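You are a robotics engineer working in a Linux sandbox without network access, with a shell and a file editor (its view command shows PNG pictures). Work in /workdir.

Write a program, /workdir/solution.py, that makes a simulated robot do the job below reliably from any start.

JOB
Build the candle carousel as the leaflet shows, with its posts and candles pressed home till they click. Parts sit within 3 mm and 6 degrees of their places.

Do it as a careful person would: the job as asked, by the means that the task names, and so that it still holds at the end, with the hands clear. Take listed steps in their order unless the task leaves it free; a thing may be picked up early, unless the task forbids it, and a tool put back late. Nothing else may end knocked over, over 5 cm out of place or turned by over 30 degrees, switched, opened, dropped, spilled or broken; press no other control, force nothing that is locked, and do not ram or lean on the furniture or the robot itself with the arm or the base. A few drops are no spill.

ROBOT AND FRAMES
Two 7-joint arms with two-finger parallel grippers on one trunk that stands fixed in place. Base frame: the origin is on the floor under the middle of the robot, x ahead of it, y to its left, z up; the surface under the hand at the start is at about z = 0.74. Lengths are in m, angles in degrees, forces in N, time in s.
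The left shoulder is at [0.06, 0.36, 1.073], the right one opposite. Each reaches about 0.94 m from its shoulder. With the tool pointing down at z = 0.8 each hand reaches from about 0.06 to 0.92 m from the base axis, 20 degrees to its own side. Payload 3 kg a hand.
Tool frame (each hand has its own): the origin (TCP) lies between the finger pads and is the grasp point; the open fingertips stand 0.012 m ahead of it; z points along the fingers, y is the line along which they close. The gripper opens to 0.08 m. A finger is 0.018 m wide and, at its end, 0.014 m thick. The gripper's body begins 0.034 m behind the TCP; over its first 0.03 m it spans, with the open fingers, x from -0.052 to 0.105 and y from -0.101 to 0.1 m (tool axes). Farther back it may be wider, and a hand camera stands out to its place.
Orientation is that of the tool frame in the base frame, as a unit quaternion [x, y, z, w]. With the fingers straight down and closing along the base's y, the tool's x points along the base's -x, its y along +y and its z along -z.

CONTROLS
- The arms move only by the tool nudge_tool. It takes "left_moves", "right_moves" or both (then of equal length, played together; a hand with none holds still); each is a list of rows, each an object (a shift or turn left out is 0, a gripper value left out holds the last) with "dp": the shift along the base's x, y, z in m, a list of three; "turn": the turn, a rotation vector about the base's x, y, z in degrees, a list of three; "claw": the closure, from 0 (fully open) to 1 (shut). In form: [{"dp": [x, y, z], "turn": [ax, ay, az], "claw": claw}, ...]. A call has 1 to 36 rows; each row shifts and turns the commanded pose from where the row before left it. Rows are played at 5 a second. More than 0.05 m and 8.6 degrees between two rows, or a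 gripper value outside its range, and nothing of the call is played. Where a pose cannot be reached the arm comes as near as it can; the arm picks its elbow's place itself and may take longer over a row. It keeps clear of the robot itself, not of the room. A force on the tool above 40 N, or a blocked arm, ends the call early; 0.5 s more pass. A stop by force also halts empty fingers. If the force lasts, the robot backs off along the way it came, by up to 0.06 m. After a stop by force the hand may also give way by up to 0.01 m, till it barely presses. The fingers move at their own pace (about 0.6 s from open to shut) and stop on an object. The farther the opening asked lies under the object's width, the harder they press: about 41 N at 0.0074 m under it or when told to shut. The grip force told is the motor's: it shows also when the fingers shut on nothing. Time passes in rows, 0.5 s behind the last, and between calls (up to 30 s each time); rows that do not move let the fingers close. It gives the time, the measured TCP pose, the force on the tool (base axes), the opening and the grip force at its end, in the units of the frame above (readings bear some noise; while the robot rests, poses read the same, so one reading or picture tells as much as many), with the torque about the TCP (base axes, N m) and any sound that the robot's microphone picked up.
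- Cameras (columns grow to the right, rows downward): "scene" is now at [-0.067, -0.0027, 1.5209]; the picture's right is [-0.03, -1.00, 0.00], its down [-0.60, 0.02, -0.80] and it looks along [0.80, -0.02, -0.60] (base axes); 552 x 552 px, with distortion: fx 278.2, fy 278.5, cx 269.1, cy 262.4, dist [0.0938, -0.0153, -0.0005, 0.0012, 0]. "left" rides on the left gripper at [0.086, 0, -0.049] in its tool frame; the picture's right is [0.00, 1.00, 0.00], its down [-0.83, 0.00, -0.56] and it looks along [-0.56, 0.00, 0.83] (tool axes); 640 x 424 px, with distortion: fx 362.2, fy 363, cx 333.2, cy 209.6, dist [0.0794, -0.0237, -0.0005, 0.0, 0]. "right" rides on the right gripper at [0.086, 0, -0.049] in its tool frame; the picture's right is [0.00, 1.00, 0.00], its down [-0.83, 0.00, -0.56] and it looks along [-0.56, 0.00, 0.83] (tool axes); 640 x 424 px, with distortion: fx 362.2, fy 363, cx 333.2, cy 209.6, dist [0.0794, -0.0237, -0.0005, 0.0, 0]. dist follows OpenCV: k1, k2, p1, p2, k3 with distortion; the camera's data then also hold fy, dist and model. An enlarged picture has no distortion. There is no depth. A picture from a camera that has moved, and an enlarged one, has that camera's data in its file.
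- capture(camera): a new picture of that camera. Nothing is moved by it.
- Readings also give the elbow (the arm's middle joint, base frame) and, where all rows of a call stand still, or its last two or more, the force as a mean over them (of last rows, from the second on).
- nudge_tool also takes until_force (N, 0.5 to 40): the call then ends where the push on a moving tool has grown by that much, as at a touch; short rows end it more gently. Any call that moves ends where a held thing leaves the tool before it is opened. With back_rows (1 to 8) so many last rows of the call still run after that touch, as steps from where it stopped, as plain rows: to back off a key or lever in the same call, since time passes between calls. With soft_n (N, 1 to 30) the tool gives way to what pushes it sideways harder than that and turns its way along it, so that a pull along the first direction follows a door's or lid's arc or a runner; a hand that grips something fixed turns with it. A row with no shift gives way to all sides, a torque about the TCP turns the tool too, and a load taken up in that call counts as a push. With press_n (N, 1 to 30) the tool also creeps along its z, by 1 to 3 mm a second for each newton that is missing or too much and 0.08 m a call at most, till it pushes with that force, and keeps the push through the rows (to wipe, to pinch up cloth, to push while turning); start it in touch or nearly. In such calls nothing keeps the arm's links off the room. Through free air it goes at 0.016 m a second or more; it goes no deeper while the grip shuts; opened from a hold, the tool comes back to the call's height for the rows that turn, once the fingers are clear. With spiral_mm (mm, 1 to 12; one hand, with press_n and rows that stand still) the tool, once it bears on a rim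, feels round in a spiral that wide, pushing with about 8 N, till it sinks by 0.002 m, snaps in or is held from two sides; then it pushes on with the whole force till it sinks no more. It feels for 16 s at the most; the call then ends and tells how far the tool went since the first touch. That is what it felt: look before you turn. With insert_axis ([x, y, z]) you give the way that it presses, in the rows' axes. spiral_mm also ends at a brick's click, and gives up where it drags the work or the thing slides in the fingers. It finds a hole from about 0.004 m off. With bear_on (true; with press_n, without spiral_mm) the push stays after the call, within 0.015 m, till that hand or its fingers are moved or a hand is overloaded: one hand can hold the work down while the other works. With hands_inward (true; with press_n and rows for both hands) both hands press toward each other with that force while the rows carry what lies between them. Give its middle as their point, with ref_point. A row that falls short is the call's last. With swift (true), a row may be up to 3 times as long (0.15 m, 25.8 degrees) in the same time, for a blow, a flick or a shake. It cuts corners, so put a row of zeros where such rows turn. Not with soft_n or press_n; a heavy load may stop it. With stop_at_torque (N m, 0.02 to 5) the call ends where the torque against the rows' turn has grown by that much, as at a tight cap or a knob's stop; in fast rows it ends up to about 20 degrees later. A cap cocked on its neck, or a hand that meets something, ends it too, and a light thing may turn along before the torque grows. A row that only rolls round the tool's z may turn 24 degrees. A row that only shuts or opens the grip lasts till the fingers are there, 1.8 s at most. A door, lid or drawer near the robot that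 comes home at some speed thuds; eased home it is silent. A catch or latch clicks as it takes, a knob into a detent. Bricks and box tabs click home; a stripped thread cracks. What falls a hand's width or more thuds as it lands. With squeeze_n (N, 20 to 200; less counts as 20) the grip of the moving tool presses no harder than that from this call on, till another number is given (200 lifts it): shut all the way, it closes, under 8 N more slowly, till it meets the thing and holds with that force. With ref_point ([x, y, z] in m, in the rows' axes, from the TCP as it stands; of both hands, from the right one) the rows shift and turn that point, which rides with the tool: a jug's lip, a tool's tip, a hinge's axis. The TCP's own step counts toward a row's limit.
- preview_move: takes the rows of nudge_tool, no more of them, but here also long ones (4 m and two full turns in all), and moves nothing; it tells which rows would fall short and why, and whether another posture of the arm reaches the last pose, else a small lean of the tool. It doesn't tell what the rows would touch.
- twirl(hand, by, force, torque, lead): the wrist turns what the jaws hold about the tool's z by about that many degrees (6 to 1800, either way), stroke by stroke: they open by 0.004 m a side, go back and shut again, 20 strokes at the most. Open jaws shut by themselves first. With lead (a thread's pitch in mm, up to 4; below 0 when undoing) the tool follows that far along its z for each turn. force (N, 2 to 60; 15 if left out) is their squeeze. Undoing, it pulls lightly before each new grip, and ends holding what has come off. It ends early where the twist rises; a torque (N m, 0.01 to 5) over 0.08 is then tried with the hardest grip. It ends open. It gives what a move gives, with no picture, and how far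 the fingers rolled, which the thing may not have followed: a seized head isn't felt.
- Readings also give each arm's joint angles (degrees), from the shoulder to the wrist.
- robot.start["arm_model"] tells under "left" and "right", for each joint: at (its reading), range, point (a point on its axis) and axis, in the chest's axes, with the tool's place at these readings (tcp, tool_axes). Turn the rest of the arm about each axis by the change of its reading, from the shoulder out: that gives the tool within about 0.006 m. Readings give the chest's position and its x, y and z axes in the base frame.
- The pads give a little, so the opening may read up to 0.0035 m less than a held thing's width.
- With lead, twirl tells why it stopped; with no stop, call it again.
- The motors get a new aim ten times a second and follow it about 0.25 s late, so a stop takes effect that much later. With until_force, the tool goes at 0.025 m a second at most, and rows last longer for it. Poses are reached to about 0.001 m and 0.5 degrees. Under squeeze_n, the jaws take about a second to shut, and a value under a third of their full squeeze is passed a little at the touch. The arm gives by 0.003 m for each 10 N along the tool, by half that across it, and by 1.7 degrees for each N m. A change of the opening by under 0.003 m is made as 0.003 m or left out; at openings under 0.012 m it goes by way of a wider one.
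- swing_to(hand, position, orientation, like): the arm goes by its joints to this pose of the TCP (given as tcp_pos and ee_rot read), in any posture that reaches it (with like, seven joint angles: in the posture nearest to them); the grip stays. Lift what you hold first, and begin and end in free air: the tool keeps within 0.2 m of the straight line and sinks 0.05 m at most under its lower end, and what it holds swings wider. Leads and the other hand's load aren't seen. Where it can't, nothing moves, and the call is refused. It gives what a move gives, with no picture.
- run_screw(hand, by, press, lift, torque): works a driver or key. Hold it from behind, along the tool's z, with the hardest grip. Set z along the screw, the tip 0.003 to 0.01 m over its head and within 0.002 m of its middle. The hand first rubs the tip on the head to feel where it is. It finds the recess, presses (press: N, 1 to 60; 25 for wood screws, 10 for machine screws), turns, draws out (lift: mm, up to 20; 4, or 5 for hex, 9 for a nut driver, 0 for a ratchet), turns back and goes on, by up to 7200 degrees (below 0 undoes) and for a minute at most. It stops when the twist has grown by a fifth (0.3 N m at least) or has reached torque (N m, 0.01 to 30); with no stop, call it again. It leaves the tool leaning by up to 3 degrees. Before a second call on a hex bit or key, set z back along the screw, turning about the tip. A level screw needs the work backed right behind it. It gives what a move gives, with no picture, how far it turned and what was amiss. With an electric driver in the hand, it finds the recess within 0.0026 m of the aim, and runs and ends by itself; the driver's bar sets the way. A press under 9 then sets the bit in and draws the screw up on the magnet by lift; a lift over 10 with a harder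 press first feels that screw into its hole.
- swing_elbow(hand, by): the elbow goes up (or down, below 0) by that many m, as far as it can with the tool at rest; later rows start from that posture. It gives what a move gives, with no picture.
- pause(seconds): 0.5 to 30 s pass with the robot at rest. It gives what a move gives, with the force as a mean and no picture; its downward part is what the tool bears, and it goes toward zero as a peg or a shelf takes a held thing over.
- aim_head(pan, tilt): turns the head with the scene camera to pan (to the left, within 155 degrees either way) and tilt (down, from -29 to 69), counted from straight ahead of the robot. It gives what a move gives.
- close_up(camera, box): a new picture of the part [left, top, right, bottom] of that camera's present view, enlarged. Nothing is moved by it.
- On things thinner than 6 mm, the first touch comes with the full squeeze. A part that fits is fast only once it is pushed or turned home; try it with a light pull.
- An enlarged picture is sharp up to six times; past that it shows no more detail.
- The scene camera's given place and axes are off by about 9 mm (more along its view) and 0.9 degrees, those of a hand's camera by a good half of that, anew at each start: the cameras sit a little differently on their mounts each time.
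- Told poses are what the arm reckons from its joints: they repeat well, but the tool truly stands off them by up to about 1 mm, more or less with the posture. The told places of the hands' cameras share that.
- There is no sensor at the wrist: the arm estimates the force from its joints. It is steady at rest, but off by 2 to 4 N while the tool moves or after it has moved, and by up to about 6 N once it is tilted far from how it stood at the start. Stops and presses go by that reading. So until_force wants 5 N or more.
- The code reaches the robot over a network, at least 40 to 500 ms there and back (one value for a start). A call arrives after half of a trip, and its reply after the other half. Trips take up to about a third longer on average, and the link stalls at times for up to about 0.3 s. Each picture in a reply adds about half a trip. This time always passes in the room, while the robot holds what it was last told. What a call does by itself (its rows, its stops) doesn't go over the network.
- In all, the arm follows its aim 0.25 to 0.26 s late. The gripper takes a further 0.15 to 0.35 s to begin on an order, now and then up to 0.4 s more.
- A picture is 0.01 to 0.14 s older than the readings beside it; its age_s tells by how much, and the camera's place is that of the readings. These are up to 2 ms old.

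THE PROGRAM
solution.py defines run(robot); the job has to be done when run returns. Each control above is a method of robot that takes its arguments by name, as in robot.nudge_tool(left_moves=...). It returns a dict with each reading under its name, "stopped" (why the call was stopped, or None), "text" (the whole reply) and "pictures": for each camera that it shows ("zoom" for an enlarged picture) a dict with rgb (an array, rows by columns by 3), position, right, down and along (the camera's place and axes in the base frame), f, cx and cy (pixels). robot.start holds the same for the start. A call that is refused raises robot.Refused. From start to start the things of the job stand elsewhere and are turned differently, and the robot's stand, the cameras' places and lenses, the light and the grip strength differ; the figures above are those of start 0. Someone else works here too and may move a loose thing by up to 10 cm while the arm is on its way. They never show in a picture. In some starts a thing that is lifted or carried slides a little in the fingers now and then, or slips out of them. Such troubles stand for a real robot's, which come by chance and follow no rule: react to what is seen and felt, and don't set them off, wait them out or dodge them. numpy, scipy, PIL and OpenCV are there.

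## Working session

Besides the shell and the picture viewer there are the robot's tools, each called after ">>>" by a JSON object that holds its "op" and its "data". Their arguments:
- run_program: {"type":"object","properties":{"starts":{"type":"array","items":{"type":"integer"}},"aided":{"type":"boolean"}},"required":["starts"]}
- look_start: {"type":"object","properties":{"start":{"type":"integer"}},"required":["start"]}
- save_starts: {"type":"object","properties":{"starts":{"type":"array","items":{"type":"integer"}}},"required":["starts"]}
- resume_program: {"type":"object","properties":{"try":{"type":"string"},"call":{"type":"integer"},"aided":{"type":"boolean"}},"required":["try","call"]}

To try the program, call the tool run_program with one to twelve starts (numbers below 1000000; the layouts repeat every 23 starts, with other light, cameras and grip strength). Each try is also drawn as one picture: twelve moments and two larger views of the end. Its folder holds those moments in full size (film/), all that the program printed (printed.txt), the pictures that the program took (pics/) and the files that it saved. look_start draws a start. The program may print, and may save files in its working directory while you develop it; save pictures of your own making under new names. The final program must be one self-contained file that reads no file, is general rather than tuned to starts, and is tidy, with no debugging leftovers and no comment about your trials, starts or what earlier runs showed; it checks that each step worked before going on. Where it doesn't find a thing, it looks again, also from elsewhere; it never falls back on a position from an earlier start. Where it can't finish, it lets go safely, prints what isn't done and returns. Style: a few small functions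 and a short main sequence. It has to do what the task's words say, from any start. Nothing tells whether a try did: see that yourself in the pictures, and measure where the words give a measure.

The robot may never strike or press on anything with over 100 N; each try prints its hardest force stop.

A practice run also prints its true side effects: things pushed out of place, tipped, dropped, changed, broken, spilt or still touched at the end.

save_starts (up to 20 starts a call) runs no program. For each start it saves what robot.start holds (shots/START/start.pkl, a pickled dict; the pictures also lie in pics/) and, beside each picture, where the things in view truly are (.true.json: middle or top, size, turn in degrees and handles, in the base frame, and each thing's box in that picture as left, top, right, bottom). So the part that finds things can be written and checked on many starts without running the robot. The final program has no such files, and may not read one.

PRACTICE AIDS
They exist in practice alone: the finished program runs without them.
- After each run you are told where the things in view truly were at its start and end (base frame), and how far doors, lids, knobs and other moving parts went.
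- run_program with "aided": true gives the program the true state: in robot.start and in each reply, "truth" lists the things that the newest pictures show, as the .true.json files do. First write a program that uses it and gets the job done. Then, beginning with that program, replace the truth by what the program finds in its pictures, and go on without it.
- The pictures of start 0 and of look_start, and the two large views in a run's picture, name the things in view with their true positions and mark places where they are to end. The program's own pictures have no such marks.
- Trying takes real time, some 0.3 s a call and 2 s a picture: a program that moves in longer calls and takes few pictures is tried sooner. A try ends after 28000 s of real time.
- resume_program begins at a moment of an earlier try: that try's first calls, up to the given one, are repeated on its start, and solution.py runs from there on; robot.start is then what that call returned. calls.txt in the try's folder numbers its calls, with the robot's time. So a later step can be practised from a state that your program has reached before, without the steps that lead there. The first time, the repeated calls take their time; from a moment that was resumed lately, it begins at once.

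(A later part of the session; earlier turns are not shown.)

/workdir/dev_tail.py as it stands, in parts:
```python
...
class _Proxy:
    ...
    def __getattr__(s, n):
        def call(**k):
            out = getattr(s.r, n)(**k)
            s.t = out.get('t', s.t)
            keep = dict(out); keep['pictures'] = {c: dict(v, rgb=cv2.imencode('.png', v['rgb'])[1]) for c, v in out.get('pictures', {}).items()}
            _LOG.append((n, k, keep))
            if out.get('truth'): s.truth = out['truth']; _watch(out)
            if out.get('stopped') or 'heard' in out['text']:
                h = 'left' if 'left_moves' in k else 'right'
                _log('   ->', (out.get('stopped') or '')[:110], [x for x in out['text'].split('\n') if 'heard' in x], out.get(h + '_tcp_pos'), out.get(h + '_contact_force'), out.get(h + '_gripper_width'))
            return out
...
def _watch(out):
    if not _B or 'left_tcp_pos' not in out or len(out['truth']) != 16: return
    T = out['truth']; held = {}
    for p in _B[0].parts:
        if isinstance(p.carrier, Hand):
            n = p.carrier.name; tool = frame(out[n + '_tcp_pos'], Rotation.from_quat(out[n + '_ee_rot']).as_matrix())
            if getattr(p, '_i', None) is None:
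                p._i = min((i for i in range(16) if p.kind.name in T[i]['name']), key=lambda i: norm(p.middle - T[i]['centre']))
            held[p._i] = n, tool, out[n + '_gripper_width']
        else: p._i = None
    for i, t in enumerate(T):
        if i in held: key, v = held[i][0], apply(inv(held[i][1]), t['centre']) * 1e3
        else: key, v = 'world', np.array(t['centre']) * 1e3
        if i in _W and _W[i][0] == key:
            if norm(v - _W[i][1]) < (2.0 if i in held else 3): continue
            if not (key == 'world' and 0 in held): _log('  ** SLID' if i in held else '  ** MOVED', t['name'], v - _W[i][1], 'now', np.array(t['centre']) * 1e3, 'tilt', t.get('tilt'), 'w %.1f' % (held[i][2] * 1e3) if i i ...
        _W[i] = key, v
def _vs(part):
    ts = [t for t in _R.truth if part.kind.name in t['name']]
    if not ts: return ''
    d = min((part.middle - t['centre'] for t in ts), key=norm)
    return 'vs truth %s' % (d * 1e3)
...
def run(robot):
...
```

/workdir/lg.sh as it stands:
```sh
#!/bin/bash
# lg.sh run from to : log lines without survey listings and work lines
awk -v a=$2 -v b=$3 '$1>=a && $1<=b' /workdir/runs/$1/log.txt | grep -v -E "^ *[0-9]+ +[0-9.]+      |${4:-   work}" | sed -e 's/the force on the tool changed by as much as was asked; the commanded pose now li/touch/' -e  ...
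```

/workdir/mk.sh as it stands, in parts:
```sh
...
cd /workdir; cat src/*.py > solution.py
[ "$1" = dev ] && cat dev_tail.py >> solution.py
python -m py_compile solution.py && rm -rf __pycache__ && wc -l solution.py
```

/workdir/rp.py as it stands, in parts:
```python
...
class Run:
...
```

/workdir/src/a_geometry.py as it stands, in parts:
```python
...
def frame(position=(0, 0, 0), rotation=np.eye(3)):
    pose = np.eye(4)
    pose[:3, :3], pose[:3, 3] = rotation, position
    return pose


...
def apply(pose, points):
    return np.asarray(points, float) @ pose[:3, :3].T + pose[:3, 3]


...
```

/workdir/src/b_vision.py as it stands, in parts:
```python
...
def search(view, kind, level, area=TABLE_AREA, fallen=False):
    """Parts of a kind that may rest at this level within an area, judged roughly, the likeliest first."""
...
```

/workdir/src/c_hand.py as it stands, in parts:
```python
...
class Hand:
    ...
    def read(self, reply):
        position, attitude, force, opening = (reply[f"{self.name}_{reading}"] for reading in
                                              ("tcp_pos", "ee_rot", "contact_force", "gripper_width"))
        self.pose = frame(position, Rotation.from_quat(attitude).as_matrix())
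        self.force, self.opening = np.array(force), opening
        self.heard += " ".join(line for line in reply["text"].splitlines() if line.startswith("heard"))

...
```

```bash
cd /workdir; for s in 1 2 3 4; do echo == $s; grep -E "\*\*|TROUBLE|inserted False|pressed False|aligned False|limit" runs/014_start$s/log.txt | grep -v "MOVED carousel base"| sed -e 's/  */ /g' | cut -c1-150 | head -60; done
```

```text
== 1
 119 235.0 ** MOVED wooden fir [ 0. -1. 139.] now [811. 330. 912.] tilt 0 
 120 237.7 ** MOVED wooden fir [-141. -284. -1.] now [670. 46. 911.] tilt 0 
 120 237.7 ** SLID wooden fir [337.6 115.5 57. ] now [825. 388. 773.] tilt 0 w 19.6
 121 238.8 ** SLID wooden fir [ 0.7 3. -1.2] now [825. 388. 773.] tilt 0 w 19.6
 123 243.8 ** MOVED wooden fir [ -1. -1. -98.] now [669. 45. 813.] tilt 0 
 123 243.8 ** SLID wooden fir [ 17.3 -0.5 -93.6] now [825. 388. 773.] tilt 0 w 19.6
 126 246.3 ** SLID wooden fir [-0.3 -0.7 2.8] now [825. 388. 773.] tilt 0 w 19.6
 127 248.2 ** MOVED wooden fir [ 1. 0. -17.] now [670. 45. 796.] tilt 1 
 127 248.2 ** SLID wooden fir [ 2.2 -0.1 -19.4] now [825. 388. 773.] tilt 0 w 19.6
 152 286.9 ** MOVED wooden fir [ 2. -3. 3.] now [672. 42. 799.] tilt 5 
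 153 288.6 ** MOVED wooden fir [-2. 2. -2.] now [670. 44. 797.] tilt 0 
 167 313.1 ** SLID wooden snowman [ 0.2 -0.2 3.3] now [631. 7. 945.] tilt 0 w 22.4
 177 328.9 ** MOVED wooden fir [-3. -1. 3.] now [667. 43. 800.] tilt 6 
 177 328.9 ** MOVED wooden fir [-2. -1. 3.] now [681. -8. 800.] tilt 6 
 178 330.2 ** SLID wooden snowman [ 1. 1.1 -4.2] now [632. 7. 797.] tilt 0 w 36.4
 178 330.2 ** MOVED wooden fir [ 3. 1. -3.] now [670. 44. 797.] tilt 0 
 178 330.2 ** MOVED wooden fir [ 3. 1. -3.] now [684. -7. 797.] tilt 0 
 191 350.0 ** MOVED turned post [ 0. 0. 142.] now [865. 380. 946.] tilt 0 
 192 353.5 ** MOVED turned post [-248. -412. 0.] now [617. -32. 946.] tilt 0 
 192 353.5 ** SLID turned post [206.2 433.8 -75.4] now [865. 320. 804.] tilt 0 w 16.0
 195 360.0 ** MOVED turned post [ -2. -1. -106.] now [615. -33. 840.] tilt 0 
 195 360.0 ** SLID turned post [-35.8 2.4 -99.3] now [865. 320. 804.] tilt 0 w 16.0
 198 362.3 ** SLID turned post [-0.8 -0.6 -4.7] now [865. 320. 804.] tilt 0 w 16.0
 199 363.8 ** MOVED turned post [ 1. 0. -10.] now [616. -33. 830.] tilt 0 
 199 363.8 ** SLID turned post [-2.8 0.1 -6.5] now [865. 320. 804.] tilt 0 w 16.0
 199 363.8 inserted False [ 0.2 0.1 11.9] lean 0.2 spin -0 [ 0.4 -0.5 -0.4]
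 200 365.1 ** MOVED turned post [-1. 0. 77.] now [615. -33. 907.] tilt 1 
 200 365.1 ** SLID turned post [26. 1.1 74.9] now [865. 320. 804.] tilt 0 w 16.0
 201 366.2 ** SLID turned post [ 90.3 -59.4 -34.5] now [865. 320. 804.] tilt 0 w 16.0
 204 371.2 ** MOVED turned post [ 0. 0. -67.] now [615. -33. 840.] tilt 0 
 204 371.2 ** SLID turned post [-24.2 0.5 -64.2] now [865. 320. 804.] tilt 0 w 16.0
 208 375.4 ** MOVED turned post [ 0. 0. -20.] now [615. -33. 820.] tilt 0 
 208 375.4 ** SLID turned post [ -6.7 -0. -19.5] now [865. 320. 804.] tilt 0 w 16.0
 211 378.1 ** SLID turned post [-0.8 -0.9 -2. ] now [865. 320. 804.] tilt 0 w 16.0
 213 380.1 ** SLID turned post [0.4 0.5 2.2] now [865. 320. 804.] tilt 0 w 27.9
 226 399.0 ** MOVED turned post [ 0. 0. 141.] now [865. 320. 945.] tilt 0 
 227 401.5 ** MOVED turned post [-156. -258. 2.] now [709. 62. 947.] tilt 0 
 227 401.5 ** SLID turned post [-66.9 281.7 25.9] now [865. 260. 804.] tilt 0 w 15.9
 230 407.9 ** MOVED turned post [ -1. -1. -107.] now [708. 61. 840.] tilt 1 
 230 407.9 ** SLID turned post [ -36.8 1.3 -101.5] now [865. 260. 804.] tilt 0 w 15.9
 233 410.3 ** SLID turned post [1.6 0.8 2.9] now [865. 260. 804.] tilt 0 w 15.9
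 236 412.7 ** SLID turned post [-1.8 -1. -3.5] now [865. 260. 804.] tilt 0 w 15.9
 237 414.5 ** MOVED turned post [ 0. 1. -20.] now [708. 62. 820.] tilt 0 
 237 414.5 ** SLID turned post [ -5.5 -0.6 -17.9] now [865. 260. 804.] tilt 0 w 15.9
 242 418.9 ** SLID turned post [ 1.8 1. -0.2] now [865. 260. 804.] tilt 0 w 15.9
 257 439.6 ** MOVED turned post [ 0. 0. 155.] now [865. 260. 959.] tilt 0 
 258 442.4 ** MOVED turned post [-156. -292. 1.] now [709. -32. 960.] tilt 1 
 258 442.4 ** SLID turned post [ 76.9 326.5 -28.9] now [865. 200. 804.] tilt 0 w 15.9
 261 449.3 ** MOVED turned post [ 0. -1. -120.] now [709. -33. 840.] tilt 0 
 261 449.3 ** SLID turned post [ -39.7 -0.2 -111.3] now [865. 200. 804.] tilt 0 w 15.7
 264 451.8 ** SLID turned post [ 0.5 -0.7 2. ] now [865. 200. 804.] tilt 0 w 15.7
 270 456.8 ** SLID turned post [-1.4 0.7 -2.2] now [865. 200. 804.] tilt 0 w 15.7
 274 461.1 ** MOVED turned post [ -1. 0. -20.] now [708. -33. 820.] tilt 1 
 274 461.1 ** SLID turned post [ -5.4 0.9 -16.4] now [865. 200. 804.] tilt 0 w 15.7
 278 464.7 ** SLID turned post [ 0.1 -0.7 -2.2] now [865. 200. 804.] tilt 0 w 15.7
 380 621.3 ** MOVED slim candle [ -1. 0. 160.] now [ 614. -350. 941.] tilt 0 
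 381 626.5 ** SLID slim candle [-91.1 262.1 0.4] now [ 615. -290. 781.] tilt 0 w 14.0
 381 626.5 ** MOVED slim candle [133. 364. -1.] now [747. 14. 940.] tilt 0 
 384 635.2 ** SLID slim candle [ -0.3 1.5 -124.2] now [ 615. -290. 781.] tilt 0 w 14.0
 384 635.2 ** MOVED slim candle [ 0. 0. -118.] now [747. 14. 822.] tilt 1 
== 2
 73 143.1 TROUBLE in fetch the base is not where it was
 73 143.1 TROUBLE in draw_base_near the base is not where it was
 140 269.9 ** MOVED wooden fir [ 0. 0. 174.] now [578. 278. 947.] tilt 0 
 141 272.8 ** MOVED wooden fir [ 11. -338. -2.] now [589. -60. 945.] tilt 0 
 141 272.8 ** SLID wooden fir [ 254.2 -132.2 -5.2] now [585. 179. 773.] tilt 0 w 19.5
 144 279.8 ** MOVED wooden fir [ 0. 0. -131.] now [589. -60. 814.] tilt 1 
 144 279.8 ** SLID wooden fir [ -1.3 2.5 -127. ] now [585. 179. 773.] tilt 0 w 19.5
 147 281.7 ** SLID wooden fir [-0.8 -0.7 -1.7] now [585. 179. 773.] tilt 0 w 19.5
 148 283.0 ** MOVED wooden fir [ 0. -1. -18.] now [589. -61. 796.] tilt 1 
 148 283.0 ** SLID wooden fir [ 1.2 0.6 -16.1] now [585. 179. 773.] tilt 0 w 19.5
 173 324.3 ** MOVED wooden fir [-1. 4. 4.] now [588. -57. 800.] tilt 6 
 174 325.7 ** MOVED wooden fir [ 1. -3. -3.] now [589. -60. 797.] tilt 0 
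 195 359.2 ** MOVED wooden fir [3. 0. 3.] now [592. -60. 800.] tilt 5 
 196 360.9 ** SLID wooden snowman [ 1.6 0.1 -2. ] now [641. -47. 797.] tilt 0 w 35.8
 196 360.9 ** MOVED wooden fir [-3. 0. -3.] now [589. -60. 797.] tilt 0 
 209 379.6 ** MOVED turned post [ 0. 0. 143.] now [815. 330. 947.] tilt 0 
 210 382.9 ** MOVED turned post [-156. -414. 0.] now [659. -84. 947.] tilt 0 
 210 382.9 ** SLID turned post [181.6 402.8 -31.7] now [815. 270. 804.] tilt 0 w 16.0
 213 389.0 ** MOVED turned post [ -1. -2. -106.] now [658. -86. 841.] tilt 0 
 213 389.0 ** SLID turned post [ -18.5 1.6 -104.6] now [815. 270. 804.] tilt 0 w 16.0
 216 391.0 ** SLID turned post [-1.2 0.5 -3.9] now [815. 270. 804.] tilt 0 w 16.0
 220 394.7 ** MOVED turned post [ 0. 1. -22.] now [658. -85. 819.] tilt 0 
 220 394.7 ** SLID turned post [ -3.6 -0.3 -17.5] now [815. 270. 804.] tilt 0 w 16.0
 235 413.6 ** MOVED turned post [ 0. 0. 144.] now [815. 270. 948.] tilt 0 
 236 416.8 ** MOVED turned post [-250. -355. 1.] now [565. -85. 949.] tilt 0 
 236 416.8 ** SLID turned post [420.4 9.9 -73.1] now [815. 210. 804.] tilt 0 w 16.0
 237 417.7 ** SLID turned post [ 0.6 -2.4 -0.8] now [815. 210. 804.] tilt 0 w 16.0
 239 422.9 ** MOVED turned post [ -1. 1. -108.] now [564. -84. 841.] tilt 0 
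 239 422.9 ** SLID turned post [ -19.5 1.2 -106. ] now [815. 210. 804.] tilt 0 w 16.0
 242 424.9 ** MOVED turned post [ 0. 0. -3.] now [564. -84. 838.] tilt 0 
 242 424.9 ** SLID turned post [-0.9 0.3 -4.8] now [815. 210. 804.] tilt 0 w 16.0
 243 426.5 ** MOVED turned post [ 1. 0. -18.] now [565. -84. 820.] tilt 0 
 243 426.5 ** SLID turned post [ -3.1 -0.5 -18. ] now [815. 210. 804.] tilt 0 w 16.0
 246 428.8 ** SLID turned post [-0.2 -2.1 -0.5] now [815. 210. 804.] tilt 0 w 16.0
 249 431.4 ** SLID turned post [0.4 1.8 1.3] now [815. 210. 804.] tilt 0 w 28.0
 262 448.3 ** MOVED turned post [ -1. 1. 143.] now [814. 211. 947.] tilt 0 
 263 450.8 ** MOVED turned post [-248. -203. 0.] now [566. 8. 947.] tilt 0 
 263 450.8 ** SLID turned post [-31.4 319. 3.4] now [815. 150. 804.] tilt 0 w 16.0
 266 457.1 ** MOVED turned post [ -1. 0. -107.] now [565. 8. 840.] tilt 1 
 266 457.1 ** SLID turned post [ -17.4 -0.3 -100.8] now [815. 150. 804.] tilt 0 w 16.0
 269 459.5 ** SLID turned post [-1.5 -0.7 -2.3] now [815. 150. 804.] tilt 0 w 16.0
 273 463.4 ** MOVED turned post [ 0. 1. -20.] now [565. 9. 820.] tilt 0 
 273 463.4 ** SLID turned post [ -3.4 0.3 -18.3] now [815. 150. 804.] tilt 0 w 16.0
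 277 466.5 ** SLID turned post [ 1.4 -0.3 -1.5] now [815. 150. 804.] tilt 0 w 16.0
 376 609.1 ** MOVED slim candle [ 0. -1. 168.] now [ 555. -279. 949.] tilt 0 
 377 613.1 ** MOVED slim candle [141. 241. -1.] now [696. -38. 948.] tilt 0 
 377 613.1 ** SLID slim candle [-187.8 329.6 31.5] now [ 554. -338. 781.] tilt 0 w 13.9
 380 620.3 ** MOVED slim candle [ 1. -1. -127.] now [697. -39. 821.] tilt 0 
 380 620.3 ** SLID slim candle [ -23.9 -1.3 -124.4] now [ 554. -338. 781.] tilt 0 w 13.9
 383 622.5 ** MOVED slim candle [-1. 1. -3.] now [696. -38. 818.] tilt 0 
 383 622.5 ** SLID slim candle [-0. 0.4 -2.9] now [ 554. -338. 781.] tilt 0 w 13.9
 384 624.2 ** MOVED slim candle [ 0. -1. -19.] now [696. -39. 799.] tilt 0 
 384 624.2 ** SLID slim candle [ -3.7 -0.2 -18.2] now [ 554. -338. 781.] tilt 0 w 13.9
 402 655.5 ** MOVED slim candle [ 0. 0. 157.] now [ 554. -338. 938.] tilt 0 
 403 657.9 ** MOVED slim candle [-29. 302. 0.] now [525. -36. 938.] tilt 0 
 403 657.9 ** SLID slim candle [ -82.4 -330.8 17.6] now [ 553. -398. 781.] tilt 0 w 13.9
 406 664.7 ** MOVED slim candle [ -1. 0. -117.] now [524. -36. 821.] tilt 0 
 406 664.7 ** SLID slim candle [ -21. -0.6 -117.6] now [ 553. -398. 781.] tilt 0 w 13.9
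 410 668.6 ** MOVED slim candle [ 0. 0. -22.] now [524. -36. 799.] tilt 0 
 410 668.6 ** SLID slim candle [ -3.8 0.1 -19. ] now [ 553. -398. 781.] tilt 0 w 13.7
== 3
 114 234.4 ** MOVED wooden fir [ 0. 0. 173.] now [515. 278. 946.] tilt 0 
 115 238.2 ** MOVED wooden fir [ 64. -335. 1.] now [579. -57. 947.] tilt 0 
 115 238.2 ** SLID wooden fir [ 188.5 -149.6 -2.3] now [527. 193. 773.] tilt 0 w 19.6
 118 245.8 ** MOVED wooden fir [ -1. -1. -133.] now [578. -58. 814.] tilt 1 
 118 245.8 ** SLID wooden fir [ 0.5 0.4 -129.3] now [527. 193. 773.] tilt 0 w 19.6
 121 248.3 ** SLID wooden fir [-0.4 0.7 -4.4] now [527. 193. 773.] tilt 0 w 19.6
 122 249.8 ** MOVED wooden fir [ 1. -1. -18.] now [579. -59. 796.] tilt 0 
 122 249.8 ** SLID wooden fir [ 0.2 -2.4 -13.9] now [527. 193. 773.] tilt 0 w 19.6
 137 277.1 ** SLID wooden fir [-47.8 39.6 184.2] now [490. 202. 756.] tilt 100 w 0.0
 137 277.1 TROUBLE in put the left hand was stopped on its way
 165 324.0 TROUBLE in fetch the fir is not where it was
 191 368.6 TROUBLE in fetch the fir is not where it was
 217 416.4 TROUBLE in fetch the fir is not where it was
 241 464.0 TROUBLE in fetch the fir is not where it was
 266 513.6 TROUBLE in fetch the fir is not where it was
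 293 566.9 TROUBLE in fetch the fir is not where it was
 319 616.8 TROUBLE in fetch the fir is not where it was
== 4
 118 256.1 ** MOVED wooden fir [ 0. 0. 173.] now [555. 444. 946.] tilt 0 
 119 259.1 ** MOVED wooden fir [ 60. -303. -2.] now [615. 141. 944.] tilt 0 
 119 259.1 ** SLID wooden fir [ 222.5 -127.9 -0.8] now [551. 385. 773.] tilt 0 w 19.6
 122 267.4 ** MOVED wooden fir [ -1. -1. -131.] now [614. 140. 813.] tilt 1 
 122 267.4 ** SLID wooden fir [ 0.7 0.2 -129.4] now [551. 385. 773.] tilt 0 w 19.6
 128 273.9 ** SLID wooden fir [ 0.9 -0.7 -3.8] now [551. 385. 773.] tilt 0 w 19.6
 129 275.5 ** MOVED wooden fir [ 1. 0. -17.] now [615. 140. 796.] tilt 1 
 129 275.5 ** SLID wooden fir [ -0.5 0.2 -14.9] now [551. 385. 773.] tilt 0 w 19.6
 154 319.7 ** MOVED wooden fir [ 2. -4. 4.] now [617. 136. 800.] tilt 6 
 155 321.6 ** MOVED wooden fir [-3. 3. -3.] now [614. 139. 797.] tilt 0 
 155 321.6 ** SLID wooden fir [ 2.3 -0.5 -1.1] now [614. 86. 797.] tilt 0 w 32.7
 176 362.8 ** MOVED wooden fir [-3. 0. 3.] now [611. 86. 800.] tilt 6 
 177 364.1 ** MOVED wooden fir [ 3. -1. -3.] now [614. 85. 797.] tilt 0 
 190 386.1 ** MOVED turned post [ 0. 0. 142.] now [786. 360. 946.] tilt 0 
 191 388.7 ** MOVED turned post [-142. -199. 1.] now [644. 161. 947.] tilt 1 
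 191 388.7 ** SLID turned post [212.4 147.7 0.9] now [786. 300. 804.] tilt 0 w 16.0
 194 396.1 ** MOVED turned post [ 1. -1. -107.] now [645. 160. 840.] tilt 0 
 194 396.1 ** SLID turned post [ -0.7 -0.8 -106.2] now [786. 300. 804.] tilt 0 w 16.0
 198 401.3 ** MOVED turned post [ 0. 0. -20.] now [645. 160. 820.] tilt 0 
 198 401.3 ** SLID turned post [ 0. -0.8 -18.9] now [786. 300. 804.] tilt 0 w 16.0
 216 428.3 ** MOVED turned post [ 0. 0. 155.] now [785. 420. 959.] tilt 0 
 217 431.4 ** SLID turned post [110.2 323.8 -1. ] now [784. 480. 804.] tilt 0 w 16.0
 217 431.4 ** MOVED turned post [-234. -261. 0.] now [551. 159. 959.] tilt 0 
 220 439.3 ** SLID turned post [ 1.4 -0.4 -117.7] now [784. 480. 804.] tilt 0 w 16.0
 220 439.3 ** MOVED turned post [ 1. -1. -118.] now [552. 158. 841.] tilt 0 
 223 442.5 ** SLID turned post [-0.4 -0.2 2. ] now [784. 480. 804.] tilt 0 w 16.0
 226 445.9 ** SLID turned post [-0.5 -0.3 -2.9] now [784. 480. 804.] tilt 0 w 16.0
 226 445.9 ** MOVED turned post [ 0. 1. -3.] now [552. 159. 838.] tilt 0 
 227 447.9 ** SLID turned post [ 0.6 0.1 -20.7] now [784. 480. 804.] tilt 0 w 16.0
 227 447.9 ** MOVED turned post [ 0. 0. -19.] now [552. 159. 819.] tilt 0 
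 335 643.6 ** MOVED slim candle [ 0. 0. 205.] now [495. -70. 986.] tilt 1 
 336 647.4 ** MOVED slim candle [191. 184. 0.] now [686. 114. 986.] tilt 0 
 336 647.4 ** SLID slim candle [-134.5 249.6 25.2] now [ 498. -130. 781.] tilt 0 w 13.7
 339 658.2 ** MOVED slim candle [ 0. 0. -166.] now [686. 114. 820.] tilt 1 
 339 658.2 ** SLID slim candle [ -26.3 3.6 -164.1] now [ 498. -130. 781.] tilt 0 w 13.7
 346 667.9 ** MOVED slim candle [ 0. 0. -21.] now [686. 114. 799.] tilt 1 
 346 667.9 ** SLID slim candle [ -3.1 1.2 -21.6] now [ 498. -130. 781.] tilt 0 w 13.7
 349 671.3 ** SLID slim candle [-0.6 -0.6 -2. ] now [ 498. -130. 781.] tilt 0 w 13.7
 364 705.6 ** MOVED slim candle [ -1. 0. 155.] now [ 497. -130. 936.] tilt 0 
 365 708.7 ** MOVED slim candle [ 16. 241. -1.] now [513. 111. 935.] tilt 0 
 365 708.7 ** SLID slim candle [ 77.9 -288.8 -16.8] now [ 501. -190. 781.] tilt 0 w 13.7
 368 717.4 ** MOVED slim candle [ 0. 0. -114.] now [513. 111. 821.] tilt 1 
 368 717.4 ** SLID slim candle [ -20. 0.9 -109.2] now [ 501. -190. 781.] tilt 0 w 13.7
 371 721.5 ** SLID slim candle [-0.5 -0.3 -2.9] now [ 501. -190. 781.] tilt 0 w 13.7
 372 723.5 ** MOVED slim candle [ 0. 0. -22.] now [513. 111. 799.] tilt 0 
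 372 723.5 ** SLID slim candle [ -3. -0.1 -21.2] now [ 501. -190. 781.] tilt 0 w 13.7
 390 758.4 ** MOVED slim candle [ 0. 1. 205.] now [ 501. -189. 986.] tilt 0 
 391 761.7 ** MOVED slim candle [ 96. 388. -1.] now [597. 199. 985.] tilt 1 
 391 761.7 ** SLID slim candle [-382.5 -85.9 64.7] now [ 503. -250. 781.] tilt 0 w 13.7
 394 772.1 ** MOVED slim candle [ 1. 2. -160.] now [598. 201. 825.] tilt 5 
 394 772.1 ** SLID slim candle [ -37.5 -2.9 -193.8] now [ 503. -250. 781.] tilt 0 w 13.7
 397 775.5 ** SLID slim candle [-0.9 0.1 -4.9] now [ 503. -250. 781.] tilt 0 w 13.7
 398 777.3 ** MOVED slim candle [ 0. 1. -13.] now [598. 202. 812.] tilt 5 
 398 777.3 ** SLID slim candle [ -2.3 0.3 -13.1] now [ 503. -250. 781.] tilt 0 w 13.7
 398 777.3 inserted False [-0. 1.5 7.6] lean 0.3 spin -0 [ 2. 0. -0.5]
 399 779.1 ** MOVED slim candle [ 0. -1. 130.] now [598. 201. 942.] tilt 5 
 399 779.1 ** SLID slim candle [ 11.4 0.9 132. ] now [ 503. -250. 781.] tilt 0 w 13.7
 403 788.9 ** MOVED slim candle [ 0. 0. -116.] now [598. 201. 826.] tilt 5 
 403 788.9 ** SLID slim candle [ -8. -2.2 -114.5] now [ 503. -250. 781.] tilt 0 w 13.7
 409 796.4 ** SLID slim candle [-1.8 0.2 -8.4] now [ 503. -250. 781.] tilt 0 w 13.7
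```

```bash
cd /workdir && python - <<'E'
s=open('dev_tail.py').read()
s=s.replace("; _watch(out)","")
s=s[:s.index('_W = {}')]+s[s.index('def _vs(part):'):]
open('dev_tail.py','w').write(s)
E
cat > ev.py <<'E'
"""ev.py run...: true slides, drops and moves, merged with the troubles in the log"""
from rp import *
from scipy.optimize import linear_sum_assignment
import re
def events(name):
    R=Run(name);items=[];ev=[]
    for call,(n,k,o) in enumerate(R.log,1):
        if not o.get('truth') or 'left_tcp_pos' not in o: continue
        tools={h:frame(o[h+'_tcp_pos'],Rotation.from_quat(o[h+'_ee_rot']).as_matrix()) for h in ('left','right')}
        for nm in {t['name'] for t in o['truth']}:
            ts=[t for t in o['truth'] if t['name']==nm];old=[i for i in items if i['name']==nm]
            pred=[apply(tools[i['in']],i['loc']) if i['in'] else i['c'] for i in old]
            a,b=linear_sum_assignment(cdist(pred,[t['centre'] for t in ts])) if old else ([],[])
            for j in range(len(ts)):
                if j not in b: items.append(dict(name=nm,c=np.array(ts[j]['centre']),tilt=0,**{'in':None}))
            for i,j in zip(a,b):
                it,t=old[i],ts[j];c=np.array(t['centre']);tilt=t.get('tilt',0)
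                h=[h for h in tools if o[h+'_grasp_force']>10 and o[h+'_gripper_width']>0.004 and norm(apply(inv(tools[h]),c)[:2])<(0.1 if 'base' in nm and norm(apply(inv(tools[h]),c)[2]-0.019)<0.005 else 0.025 if 'fir' in nm or 'snow' in nm or 'turnt' in nm or 'cross' in nm or 'wheel' in nm else 0.04) and abs(apply(inv(tools[h]),c)[1])<(0.1 if 'base' in nm else 0.008) and abs(apply(inv(tools[h]),c)[2]-0.02)<(0.05 if 'spind' in nm else 0.03)]
                h=h[0] if h else None
                if h:
                    loc=apply(inv(tools[h]),c)
                    if it['in']!=h: it['loc']=loc;it['tilt']=tilt
                    elif norm(loc-it['loc'])>0.0022 or abs(tilt-it['tilt'])>2:
                        ev.append((call,'** SLID %s %s tilt %s->%s z %.0f w %.1f'%(nm,(loc-it['loc'])*1e3,it['tilt'],tilt,c[2]*1e3,o[h+'_gripper_width']*1e3)));it['loc']=loc;it['tilt']=tilt
                    it['c']=c
                elif it['in']:
                    d=c-apply(tools[it['in']],it['loc'])
                    if norm(d)>0.004: ev.append((call,'** FELL %s %s now %s tilt %s'%(nm,d*1e3,c*1e3,tilt)))
                    it['c']=c;it['tilt']=tilt
                elif (norm(c-it['c'])>0.003 or abs(tilt-it['tilt'])>2):
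                    ev.append((call,'** MOVED %s %s now %s tilt %s'%(nm,(c-it['c'])*1e3,c*1e3,tilt)));it['c']=c;it['tilt']=tilt
                it['in']=h
    for l in open(R.dir+'/log.txt'):
        if re.search('TROUBLE|(inserted|pressed|aligned) False|limit|heard: (?!snap)|END',l): ev.append((int(l.split()[0]),' '.join(l.split()[2:])[:110]))
    last=None
    for c,e in sorted(ev,key=first):
        if 'TROUBLE' in e and last and last[0]==c and 'TROUBLE' in last[1]: continue
        print(c,re.sub(' +',' ',e));last=c,e
for n in sys.argv[1:]: print('==',n);events(n)
E
python ev.py 014_start1 014_start2 014_start3 014_start4 012_start8| cut -c1-130
```

```text
== 014_start1
2 ** MOVED brass spindle [0. 0. 0.] now [628. 192. 821.] tilt 3
127 ** MOVED carousel turntable [1. 2. 1.] now [662. 16. 780.] tilt 6
128 ** MOVED carousel turntable [ 0. -2. -1.] now [662. 14. 779.] tilt 0
152 ** MOVED wooden fir [ 2. -2. 2.] now [672. 42. 799.] tilt 5
152 ** MOVED carousel turntable [0. 0. 1.] now [662. 14. 780.] tilt 5
153 ** MOVED wooden fir [-2. 2. -2.] now [670. 44. 797.] tilt 0
153 ** MOVED carousel turntable [-1. 1. -1.] now [661. 15. 779.] tilt 0
167 ** SLID wooden snowman [-0.2 -0.5 3.2] tilt 0->0 z 945 w 22.4
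170 ** SLID wooden snowman [ 0.3 0.3 -0.9] tilt 0->18 z 806 w 22.4
173 ** SLID wooden snowman [0.6 0.1 0.4] tilt 18->1 z 812 w 22.4
173 ** FELL carousel turntable [7.7 4.7 1.8] now [662. 15. 779.] tilt 0
177 ** MOVED wooden fir [-3. -1. 3.] now [667. 43. 800.] tilt 6
177 ** MOVED wooden fir [-2. -1. 3.] now [681. -8. 800.] tilt 6
177 ** MOVED carousel turntable [-1. -1. 1.] now [661. 14. 780.] tilt 6
178 ** MOVED wooden fir [ 3. 1. -3.] now [670. 44. 797.] tilt 0
178 ** MOVED wooden fir [ 3. 1. -3.] now [684. -7. 797.] tilt 0
178 ** MOVED carousel turntable [ 1. 1. -1.] now [662. 15. 779.] tilt 0
199 inserted False [ 0.2 0.1 11.9] lean 0.2 spin -0 [ 0.4 -0.5 -0.4]
343 ** SLID brass spindle [1.2 0.2 1.9] tilt 3->3 z 987 w 14.7
347 ** SLID brass spindle [-0.3 -0. -0.1] tilt 3->0 z 971 w 14.7
411 ** FELL slim candle [ 0.7 0.8 -123.5] now [ 615. -169. 781.] tilt 1
411 TROUBLE in put the left hand was stopped on its way
527 ** SLID vane wheel [-0.7 -0.8 2.3] tilt 0->0 z 968 w 22.7
528 TROUBLE in measure_held the vane wheel is not seen in the fingers
577 END cpu 201
== 014_start2
2 ** MOVED brass spindle [0. 0. 0.] now [578. 142. 821.] tilt 3
71 ** MOVED carousel base [62. -6. 0.] now [782. -41. 758.] tilt 0
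73 TROUBLE in fetch the base is not where it was
102 ** SLID carousel base [-3.7 -0.6 -0.8] tilt 0->0 z 758 w 20.2
148 ** MOVED carousel turntable [-1. -1. 1.] now [611. -39. 780.] tilt 6
149 ** MOVED carousel turntable [ 1. 1. -1.] now [612. -38. 779.] tilt 0
173 ** MOVED wooden fir [-2. 3. 3.] now [588. -57. 800.] tilt 6
173 ** MOVED carousel turntable [0. 1. 1.] now [612. -37. 780.] tilt 6
174 ** MOVED wooden fir [ 1. -3. -3.] now [589. -60. 797.] tilt 0
174 ** MOVED carousel turntable [ 0. -2. -1.] now [612. -39. 779.] tilt 0
195 ** MOVED wooden fir [3. 0. 3.] now [592. -60. 800.] tilt 5
195 ** MOVED wooden fir [2. 0. 2.] now [607. -9. 799.] tilt 5
195 ** MOVED carousel turntable [1. 0. 1.] now [613. -39. 780.] tilt 5
196 ** MOVED wooden fir [-3. 0. -3.] now [589. -60. 797.] tilt 0
196 ** MOVED wooden fir [-3. 0. -2.] now [604. -9. 797.] tilt 0
196 ** MOVED carousel turntable [-2. 1. -1.] now [611. -38. 779.] tilt 0
340 ** SLID brass spindle [-0.1 -0.4 0. ] tilt 4->0 z 989 w 15.0
501 END cpu 189
== 014_start3
2 ** MOVED brass spindle [0. 0. 0.] now [528. 142. 821.] tilt 3
122 ** MOVED carousel turntable [ 0. -1. 1.] now [600. -37. 780.] tilt 5
123 ** MOVED carousel turntable [ 0. 1. -1.] now [600. -36. 779.] tilt 0
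137 ** FELL wooden fir [ -39. 16.8 -190.4] now [490. 202. 756.] tilt 100
137 -> stopped in row 1 (left hand): the held thing left the tool; the commanded pose is now the measured one ['he
137 TROUBLE in put the left hand was stopped on its way
165 TROUBLE in fetch the fir is not where it was
191 TROUBLE in fetch the fir is not where it was
217 TROUBLE in fetch the fir is not where it was
241 TROUBLE in fetch the fir is not where it was
266 TROUBLE in fetch the fir is not where it was
293 TROUBLE in fetch the fir is not where it was
319 TROUBLE in fetch the fir is not where it was
323 END cpu 160
== 014_start4
2 ** MOVED brass spindle [0. 0. 0.] now [549. 289. 821.] tilt 3
129 ** MOVED carousel turntable [1. 1. 1.] now [600. 113. 780.] tilt 6
130 ** MOVED carousel turntable [-1. -1. -1.] now [599. 112. 779.] tilt 0
154 ** MOVED wooden fir [ 3. -3. 3.] now [617. 136. 800.] tilt 6
154 ** SLID wooden fir [ 0.1 -0.1 0.1] tilt 0->3 z 796 w 19.6
154 ** MOVED carousel turntable [1. 0. 1.] now [600. 112. 780.] tilt 6
155 ** MOVED wooden fir [-3. 3. -3.] now [614. 139. 797.] tilt 0
155 ** MOVED carousel turntable [-1. 1. -1.] now [599. 113. 779.] tilt 0
176 ** MOVED wooden fir [-2. 0. 2.] now [612. 139. 799.] tilt 6
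176 ** MOVED wooden fir [-3. 0. 3.] now [611. 86. 800.] tilt 6
176 ** MOVED carousel turntable [-1. 0. 1.] now [598. 113. 780.] tilt 6
177 ** MOVED wooden fir [ 3. 0. -2.] now [615. 139. 797.] tilt 0
177 ** MOVED wooden fir [ 3. -1. -3.] now [614. 85. 797.] tilt 0
177 ** MOVED carousel turntable [ 1. -1. -1.] now [599. 112. 779.] tilt 0
310 ** SLID brass spindle [-0.1 0.6 0.1] tilt 4->1 z 988 w 14.8
394 ** SLID slim candle [-0.4 0.7 0.1] tilt 0->5 z 825 w 13.7
398 inserted False [-0. 1.5 7.6] lean 0.3 spin -0 [ 2. 0. -0.5]
416 -> stopped in row 1 (left hand): the force on the tool passed its limit at 40 N (the readings are from after t
416 pressed False [-1.9 1.1 4.7]
435 -> stopped in row 1 (left hand): the force on the tool passed its limit at 43 N (the readings are from after t
435 pressed False [-1.1 -0.1 3.4]
440 ** SLID slim candle [-0.5 -0.1 -1.2] tilt 5->14 z 839 w 13.7
459 ** SLID slim candle [ 1.7 -0.8 -0.9] tilt 14->18 z 812 w 13.7
460 -> stopped in row 1 (left hand): the force on the tool passed its limit at 43 N (the readings are from after t
460 pressed False [-2. 0.1 3.6]
460 TROUBLE in put the candle does not go onto its seat
464 ** FELL slim candle [ 6.3 -27.6 -29.6] now [ 505. -213. 771.] tilt 90
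513 TROUBLE in choose no hand can bring a candle to its seat
532 TROUBLE in choose no hand can bring a candle to its seat
552 TROUBLE in choose no hand can bring a candle to its seat
572 TROUBLE in choose no hand can bring a candle to its seat
592 TROUBLE in choose no hand can bring a candle to its seat
612 TROUBLE in choose no hand can bring a candle to its seat
632 TROUBLE in choose no hand can bring a candle to its seat
636 END cpu 225
== 012_start8
2 ** MOVED brass spindle [0. 0. 0.] now [633. 229. 821.] tilt 3
155 -> stopped in row 1 (left hand): the force on the tool passed its limit at 40 N (the readings are from after t
164 ** MOVED carousel turntable [-1. 0. 1.] now [659. 58. 780.] tilt 6
165 ** MOVED carousel turntable [ 2. 0. -1.] now [661. 58. 779.] tilt 0
189 ** MOVED wooden fir [0. 2. 1.] now [630. 60. 798.] tilt 4
189 ** MOVED carousel turntable [0. 0. 0.] now [661. 58. 779.] tilt 4
190 ** MOVED wooden fir [ 0. -3. -1.] now [630. 57. 797.] tilt 0
190 ** MOVED carousel turntable [-1. 0. 0.] now [660. 58. 779.] tilt 0
211 ** MOVED wooden fir [ 1. -2. 3.] now [677. 82. 800.] tilt 6
211 ** MOVED wooden fir [ 1. -2. 3.] now [631. 55. 800.] tilt 6
211 ** MOVED carousel turntable [ 1. -1. 1.] now [661. 57. 780.] tilt 6
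211 ** SLID carousel base [ -0.6 -0.4 -14.7] tilt 0->0 z 758 w 22.7
212 ** MOVED wooden fir [-2. 3. -3.] now [675. 85. 797.] tilt 0
212 ** MOVED wooden fir [-1. 2. -3.] now [630. 57. 797.] tilt 0
212 ** MOVED carousel turntable [-1. 1. -1.] now [660. 58. 779.] tilt 0
277 TROUBLE in locate_work the base is not where it was
344 TROUBLE in survey a candle is nowhere to be seen
408 TROUBLE in survey a candle is nowhere to be seen
562 ** SLID brass spindle [0.9 0.1 0. ] tilt 3->6 z 971 w 14.7
568 ** SLID brass spindle [-0.1 -0.5 -0.2] tilt 6->2 z 971 w 14.7
576 ** FELL top cross [ -0.5 -0.2 -10.1] now [660. 57. 877.] tilt 0
624 ** SLID slim candle [-0.6 0.8 -0.3] tilt 0->5 z 823 w 14.1
628 inserted False [-0.6 0.7 11.5] lean 0.1 spin 0 [-0.6 1.2 1. ]
638 ** SLID slim candle [0.1 0.3 0.2] tilt 5->2 z 798 w 13.9
650 TROUBLE in fetch the candle is not where it was
714 TROUBLE in survey a candle is nowhere to be seen
734 TROUBLE in choose no hand can bring a candle to its seat
803 TROUBLE in fetch the candle is not where it was
823 TROUBLE in choose no hand can bring a candle to its seat
887 TROUBLE in survey a candle is nowhere to be seen
951 TROUBLE in survey a candle is nowhere to be seen
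1015 TROUBLE in survey a candle is nowhere to be seen
1019 END cpu 725
```

```bash
cd /workdir && ./lg.sh 014_start4 383 465 "\*\*|   work" | cut -c1-140; echo; ./lg.sh 014_start1 163 178 "\*\*|   work"| cut -c1-140;  ./lg.sh 014_start1 520 530 "\*\*"| cut -c1-140; echo; grep -A17 "^ *15[0-9].*survey" runs/014_start3/log.txt | grep -E "fir|survey"; ./lg.sh 014_start3 130 166 "\*\*|   work" | cut -c1-200
```

```text
 386 749.3 rest candle moved [ 0.2 -0.5 -0.3] lean 0.0 0.60 vs truth [ 0.2 -0.4 3.5]
 389 756.2 fetched [ 501.2 -190.4 746.5] lean 0.0 spin 0 vs truth [ 1.2 -0.4 3.5] w 13.7 local [ 9.3 0.5 54.9] lean 170.5 spin -75
 393 763.0 held [ 5.3 0.2 61.9] lean 175.4 spin -75 0.57 w 13.7 vs truth [ 0.4 -2.6 -3.8] 1.3s
 396 773.4 held [ 5.5 0.3 61.8] lean 175.3 spin -75 0.68 w 13.7 vs truth [ 0.2 -2. -3.7] 0.4s
 396 773.4 aligned True [ 0.2 -0.3 21.3] lean 0.4 spin 0 | tool [598. 198.7 846.4] lean 175.1 spin -89
 398 777.3 -> row 1 (left hand): touch [] [0.5984, 0.1998, 0.8327] [2.0, 0.0, -0.5] 0.0137
 398 777.3 inserted False [-0. 1.5 7.6] lean 0.3 spin -0 [ 2. 0. -0.5]
 402 781.5 held [ 5.2 0.3 61.5] lean 175.4 spin -75 0.51 w 13.7 vs truth [ 0.2 -2.1 -3.2] 1.2s
 405 790.1 held [ 5.3 0.3 61.7] lean 175.5 spin -75 0.62 w 13.7 vs truth [ 1. -2.1 -3.4] 1.2s
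 408 794.3 held [ 5.1 0.3 62. ] lean 175.7 spin -75 0.62 w 13.7 vs truth [ 0.9 -2.3 -3.8] 0.4s
 408 794.3 aligned True [ 0. -0.6 21.9] lean 0.6 spin -0 | tool [597.7 198.5 847.4] lean 175.2 spin -89
 410 798.2 -> row 1 (left hand): touch [] [0.598, 0.1982, 0.8325] [0.5, -1.3, 0.8] 0.0137
 411 804.9 -> row 5 (left hand): it sank and bears again, or is held from two sides; the commanded pose is now th [] [0.5983, 0.1945, 0.8204
 411 804.9 inserted True [ 1.8 -4.6 -5. ] lean 0.9 spin -0 [-0.7 0.2 1.5]
 416 810.7 -> row 1 (left hand): the force on the tool passed its limit at 40 N (the readings are from after the [] [0.5999, 0.1947, 0.8198]
 416 810.7 pressed False [-1.9 1.1 4.7]
 420 815.3 held [ 5. -0.2 61.5] lean 175.7 spin -75 0.54 w 13.7 vs truth [ 0.9 -1.8 -3. ] 1.4s
 423 824.3 held [ 4.7 0.3 61.6] lean 175.9 spin -75 0.66 w 13.7 vs truth [ 0.8 -2.3 -3.3] 0.4s
 426 827.8 held [ 4.7 0.5 61.7] lean 176.0 spin -75 0.59 w 13.7 vs truth [ 1.1 -2.4 -3.5] 1.3s
 426 827.8 aligned True [ 0.3 -0.4 22.3] lean 0.4 spin 0 | tool [598.7 198.2 847.4] lean 175.9 spin -89
 428 832.6 -> row 1 (left hand): touch [] [0.5991, 0.1982, 0.8321] [0.1, -1.5, 0.3] 0.0137
 429 838.9 -> row 5 (left hand): it sank and bears again, or is held from two sides; the commanded pose is now th [] [0.5995, 0.1949, 0.82] 
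 429 838.9 inserted True [ 1.5 -4.4 -5.1] lean 0.9 spin -0 [ 0.3 0. -0.3]
 435 845.7 -> row 1 (left hand): the force on the tool passed its limit at 43 N (the readings are from after the [] [0.6013, 0.1952, 0.8197]
 435 845.7 pressed False [-1.1 -0.1 3.4]
 439 850.0 held [-4.8 -0.6 73.8] lean 175.7 spin -75 0.59 w 13.7 vs truth [ -0.2 -6.8 -15.9] 1.3s
 442 858.4 held [-4.3 -0.2 73.3] lean 176.0 spin -75 0.48 w 13.7 vs truth [ 0.5 -4.3 -15.9] 1.2s
 445 862.7 held [-3.9 -0.1 73.4] lean 176.4 spin -75 0.47 w 13.7 vs truth [ 0.6 -4.3 -16.1] 1.2s
 448 866.8 held [-4. 0.3 73.8] lean 176.2 spin -75 0.54 w 13.7 vs truth [ 1.1 -4.3 -15.6] 1.2s
 451 870.9 held [-4.5 0. 73.9] lean 175.8 spin -75 0.52 w 13.7 vs truth [ 1. -4.2 -15.9] 1.1s
 451 870.9 aligned True [ 0. -0.5 21.9] lean 0.3 spin -0 | tool [599.8 198. 859.2] lean 176.0 spin -89
 453 875.6 inserted True [-0.2 0.8 -4.4] lean 0.5 spin -0 [ 1.7 -0.2 0.4]
 460 883.7 -> row 1 (left hand): the force on the tool passed its limit at 43 N (the readings are from after the [] [0.6014, 0.1941, 0.8304]
 460 883.7 pressed False [-2. 0.1 3.6]
 460 883.7 TROUBLE in put the candle does not go onto its seat

 165 308.3 fetched [705. 285.9 745.6] lean 0.1 spin 0 vs truth [ 0. -0.1 -0.4] w 22.5 local [-0.3 0. 24.4] lean 179.8 spin -75
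 169 314.2 held [-5.8 0.3 18.2] lean 161.9 spin -74 0.63 w 22.4 vs truth [2.9 0.8 6.8] 1.0s
 172 322.9 held [ 0.4 0.5 26.5] lean 179.6 spin -75 0.79 w 22.4 vs truth [ 0.9 -0.3 0. ] 0.5s
 175 326.1 held [ 0.3 0.4 26.4] lean 179.4 spin -75 0.76 w 22.4 vs truth [ 0.8 -0.1 0.3] 0.2s
 175 326.1 aligned True [ 0.1 -0.2 15.7] lean 0.6 spin 0 | tool [631.1 7. 811.7] lean 179.0 spin -153
 177 328.9 inserted True [ 0.4 -0.1 -0.6] lean 0.5 spin -0 [0.9 0.5 4.4]
 521 891.3 rest vane wheel moved [-0.1 0.7 -0.4] lean 0.0 0.95 vs truth [-0.6 0.5 0.2]
 524 897.4 fetched [ 781.4 -232.5 746.2] lean 0.0 spin 29 vs truth [-0.6 0.5 0.2] w 22.7 local [-0.3 0.5 37.1] lean 179.7 spin 30
 528 902.7 work [659.7 14.6 739.6] lean 0.2 spin 1 0.00 vs truth [-1.2 0.5 0.1]
 528 902.7 TROUBLE in measure_held the vane wheel is not seen in the fingers
 528 902.7 TROUBLE in put the vane wheel is not seen in the fingers
 530 921.4 -> row 6 (right hand): the force on the tool changed by as much as was asked; the commanded pose now l [] [0.7812, -0.233, 0.7858

 158  301.2 survey 4 views 4s
 158  301.2      fir [578.9 -59.9 769.4] lean 0.1 spin -106 0.68 seated
 158  301.2      fir [495.  201.1 741.7] lean 0.0 spin 0 0.41 
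 132 269.0 rest fir moved [0.1 0.9 0. ] lean 0.0 0.64 vs truth [ 0.5 -0.1 -0.7]
 135 274.5 fetched [527.5 192.9 744.8] lean 0.0 spin 0 vs truth [ 0.5 -0.1 -1.7] w 19.6 local [-11. 0.2 30.3] lean 159.9 spin 43
 137 277.1 -> row 1 (left hand): the held thing left the tool; the commanded pose is now the measured one ['heard: thud'] [0.5296, 0.1851, 0.9494] [1.3, 1.6, -1.7] 0.0
 137 277.1 TROUBLE in put the left hand was stopped on its way
 158 301.2 survey 4 views 4s
 158 301.2 base at [599.6 -37.6 739.4] lean 0.1 spin -1
 158 301.2 CHOOSE 1s left fir [495. 201.1 741.7] lean 0.0 spin 0 | tool [495. 201.1 773.7] lean 170.0 spin -15 | seat [31. 0. 6.]
 165 324.0 rest fir moved [ 1.3 0.7 -0. ] lean 0.0 0.17 vs truth [ 6.3 -0.2 13.1]
 165 324.0 TROUBLE in fetch the fir is not where it was
```

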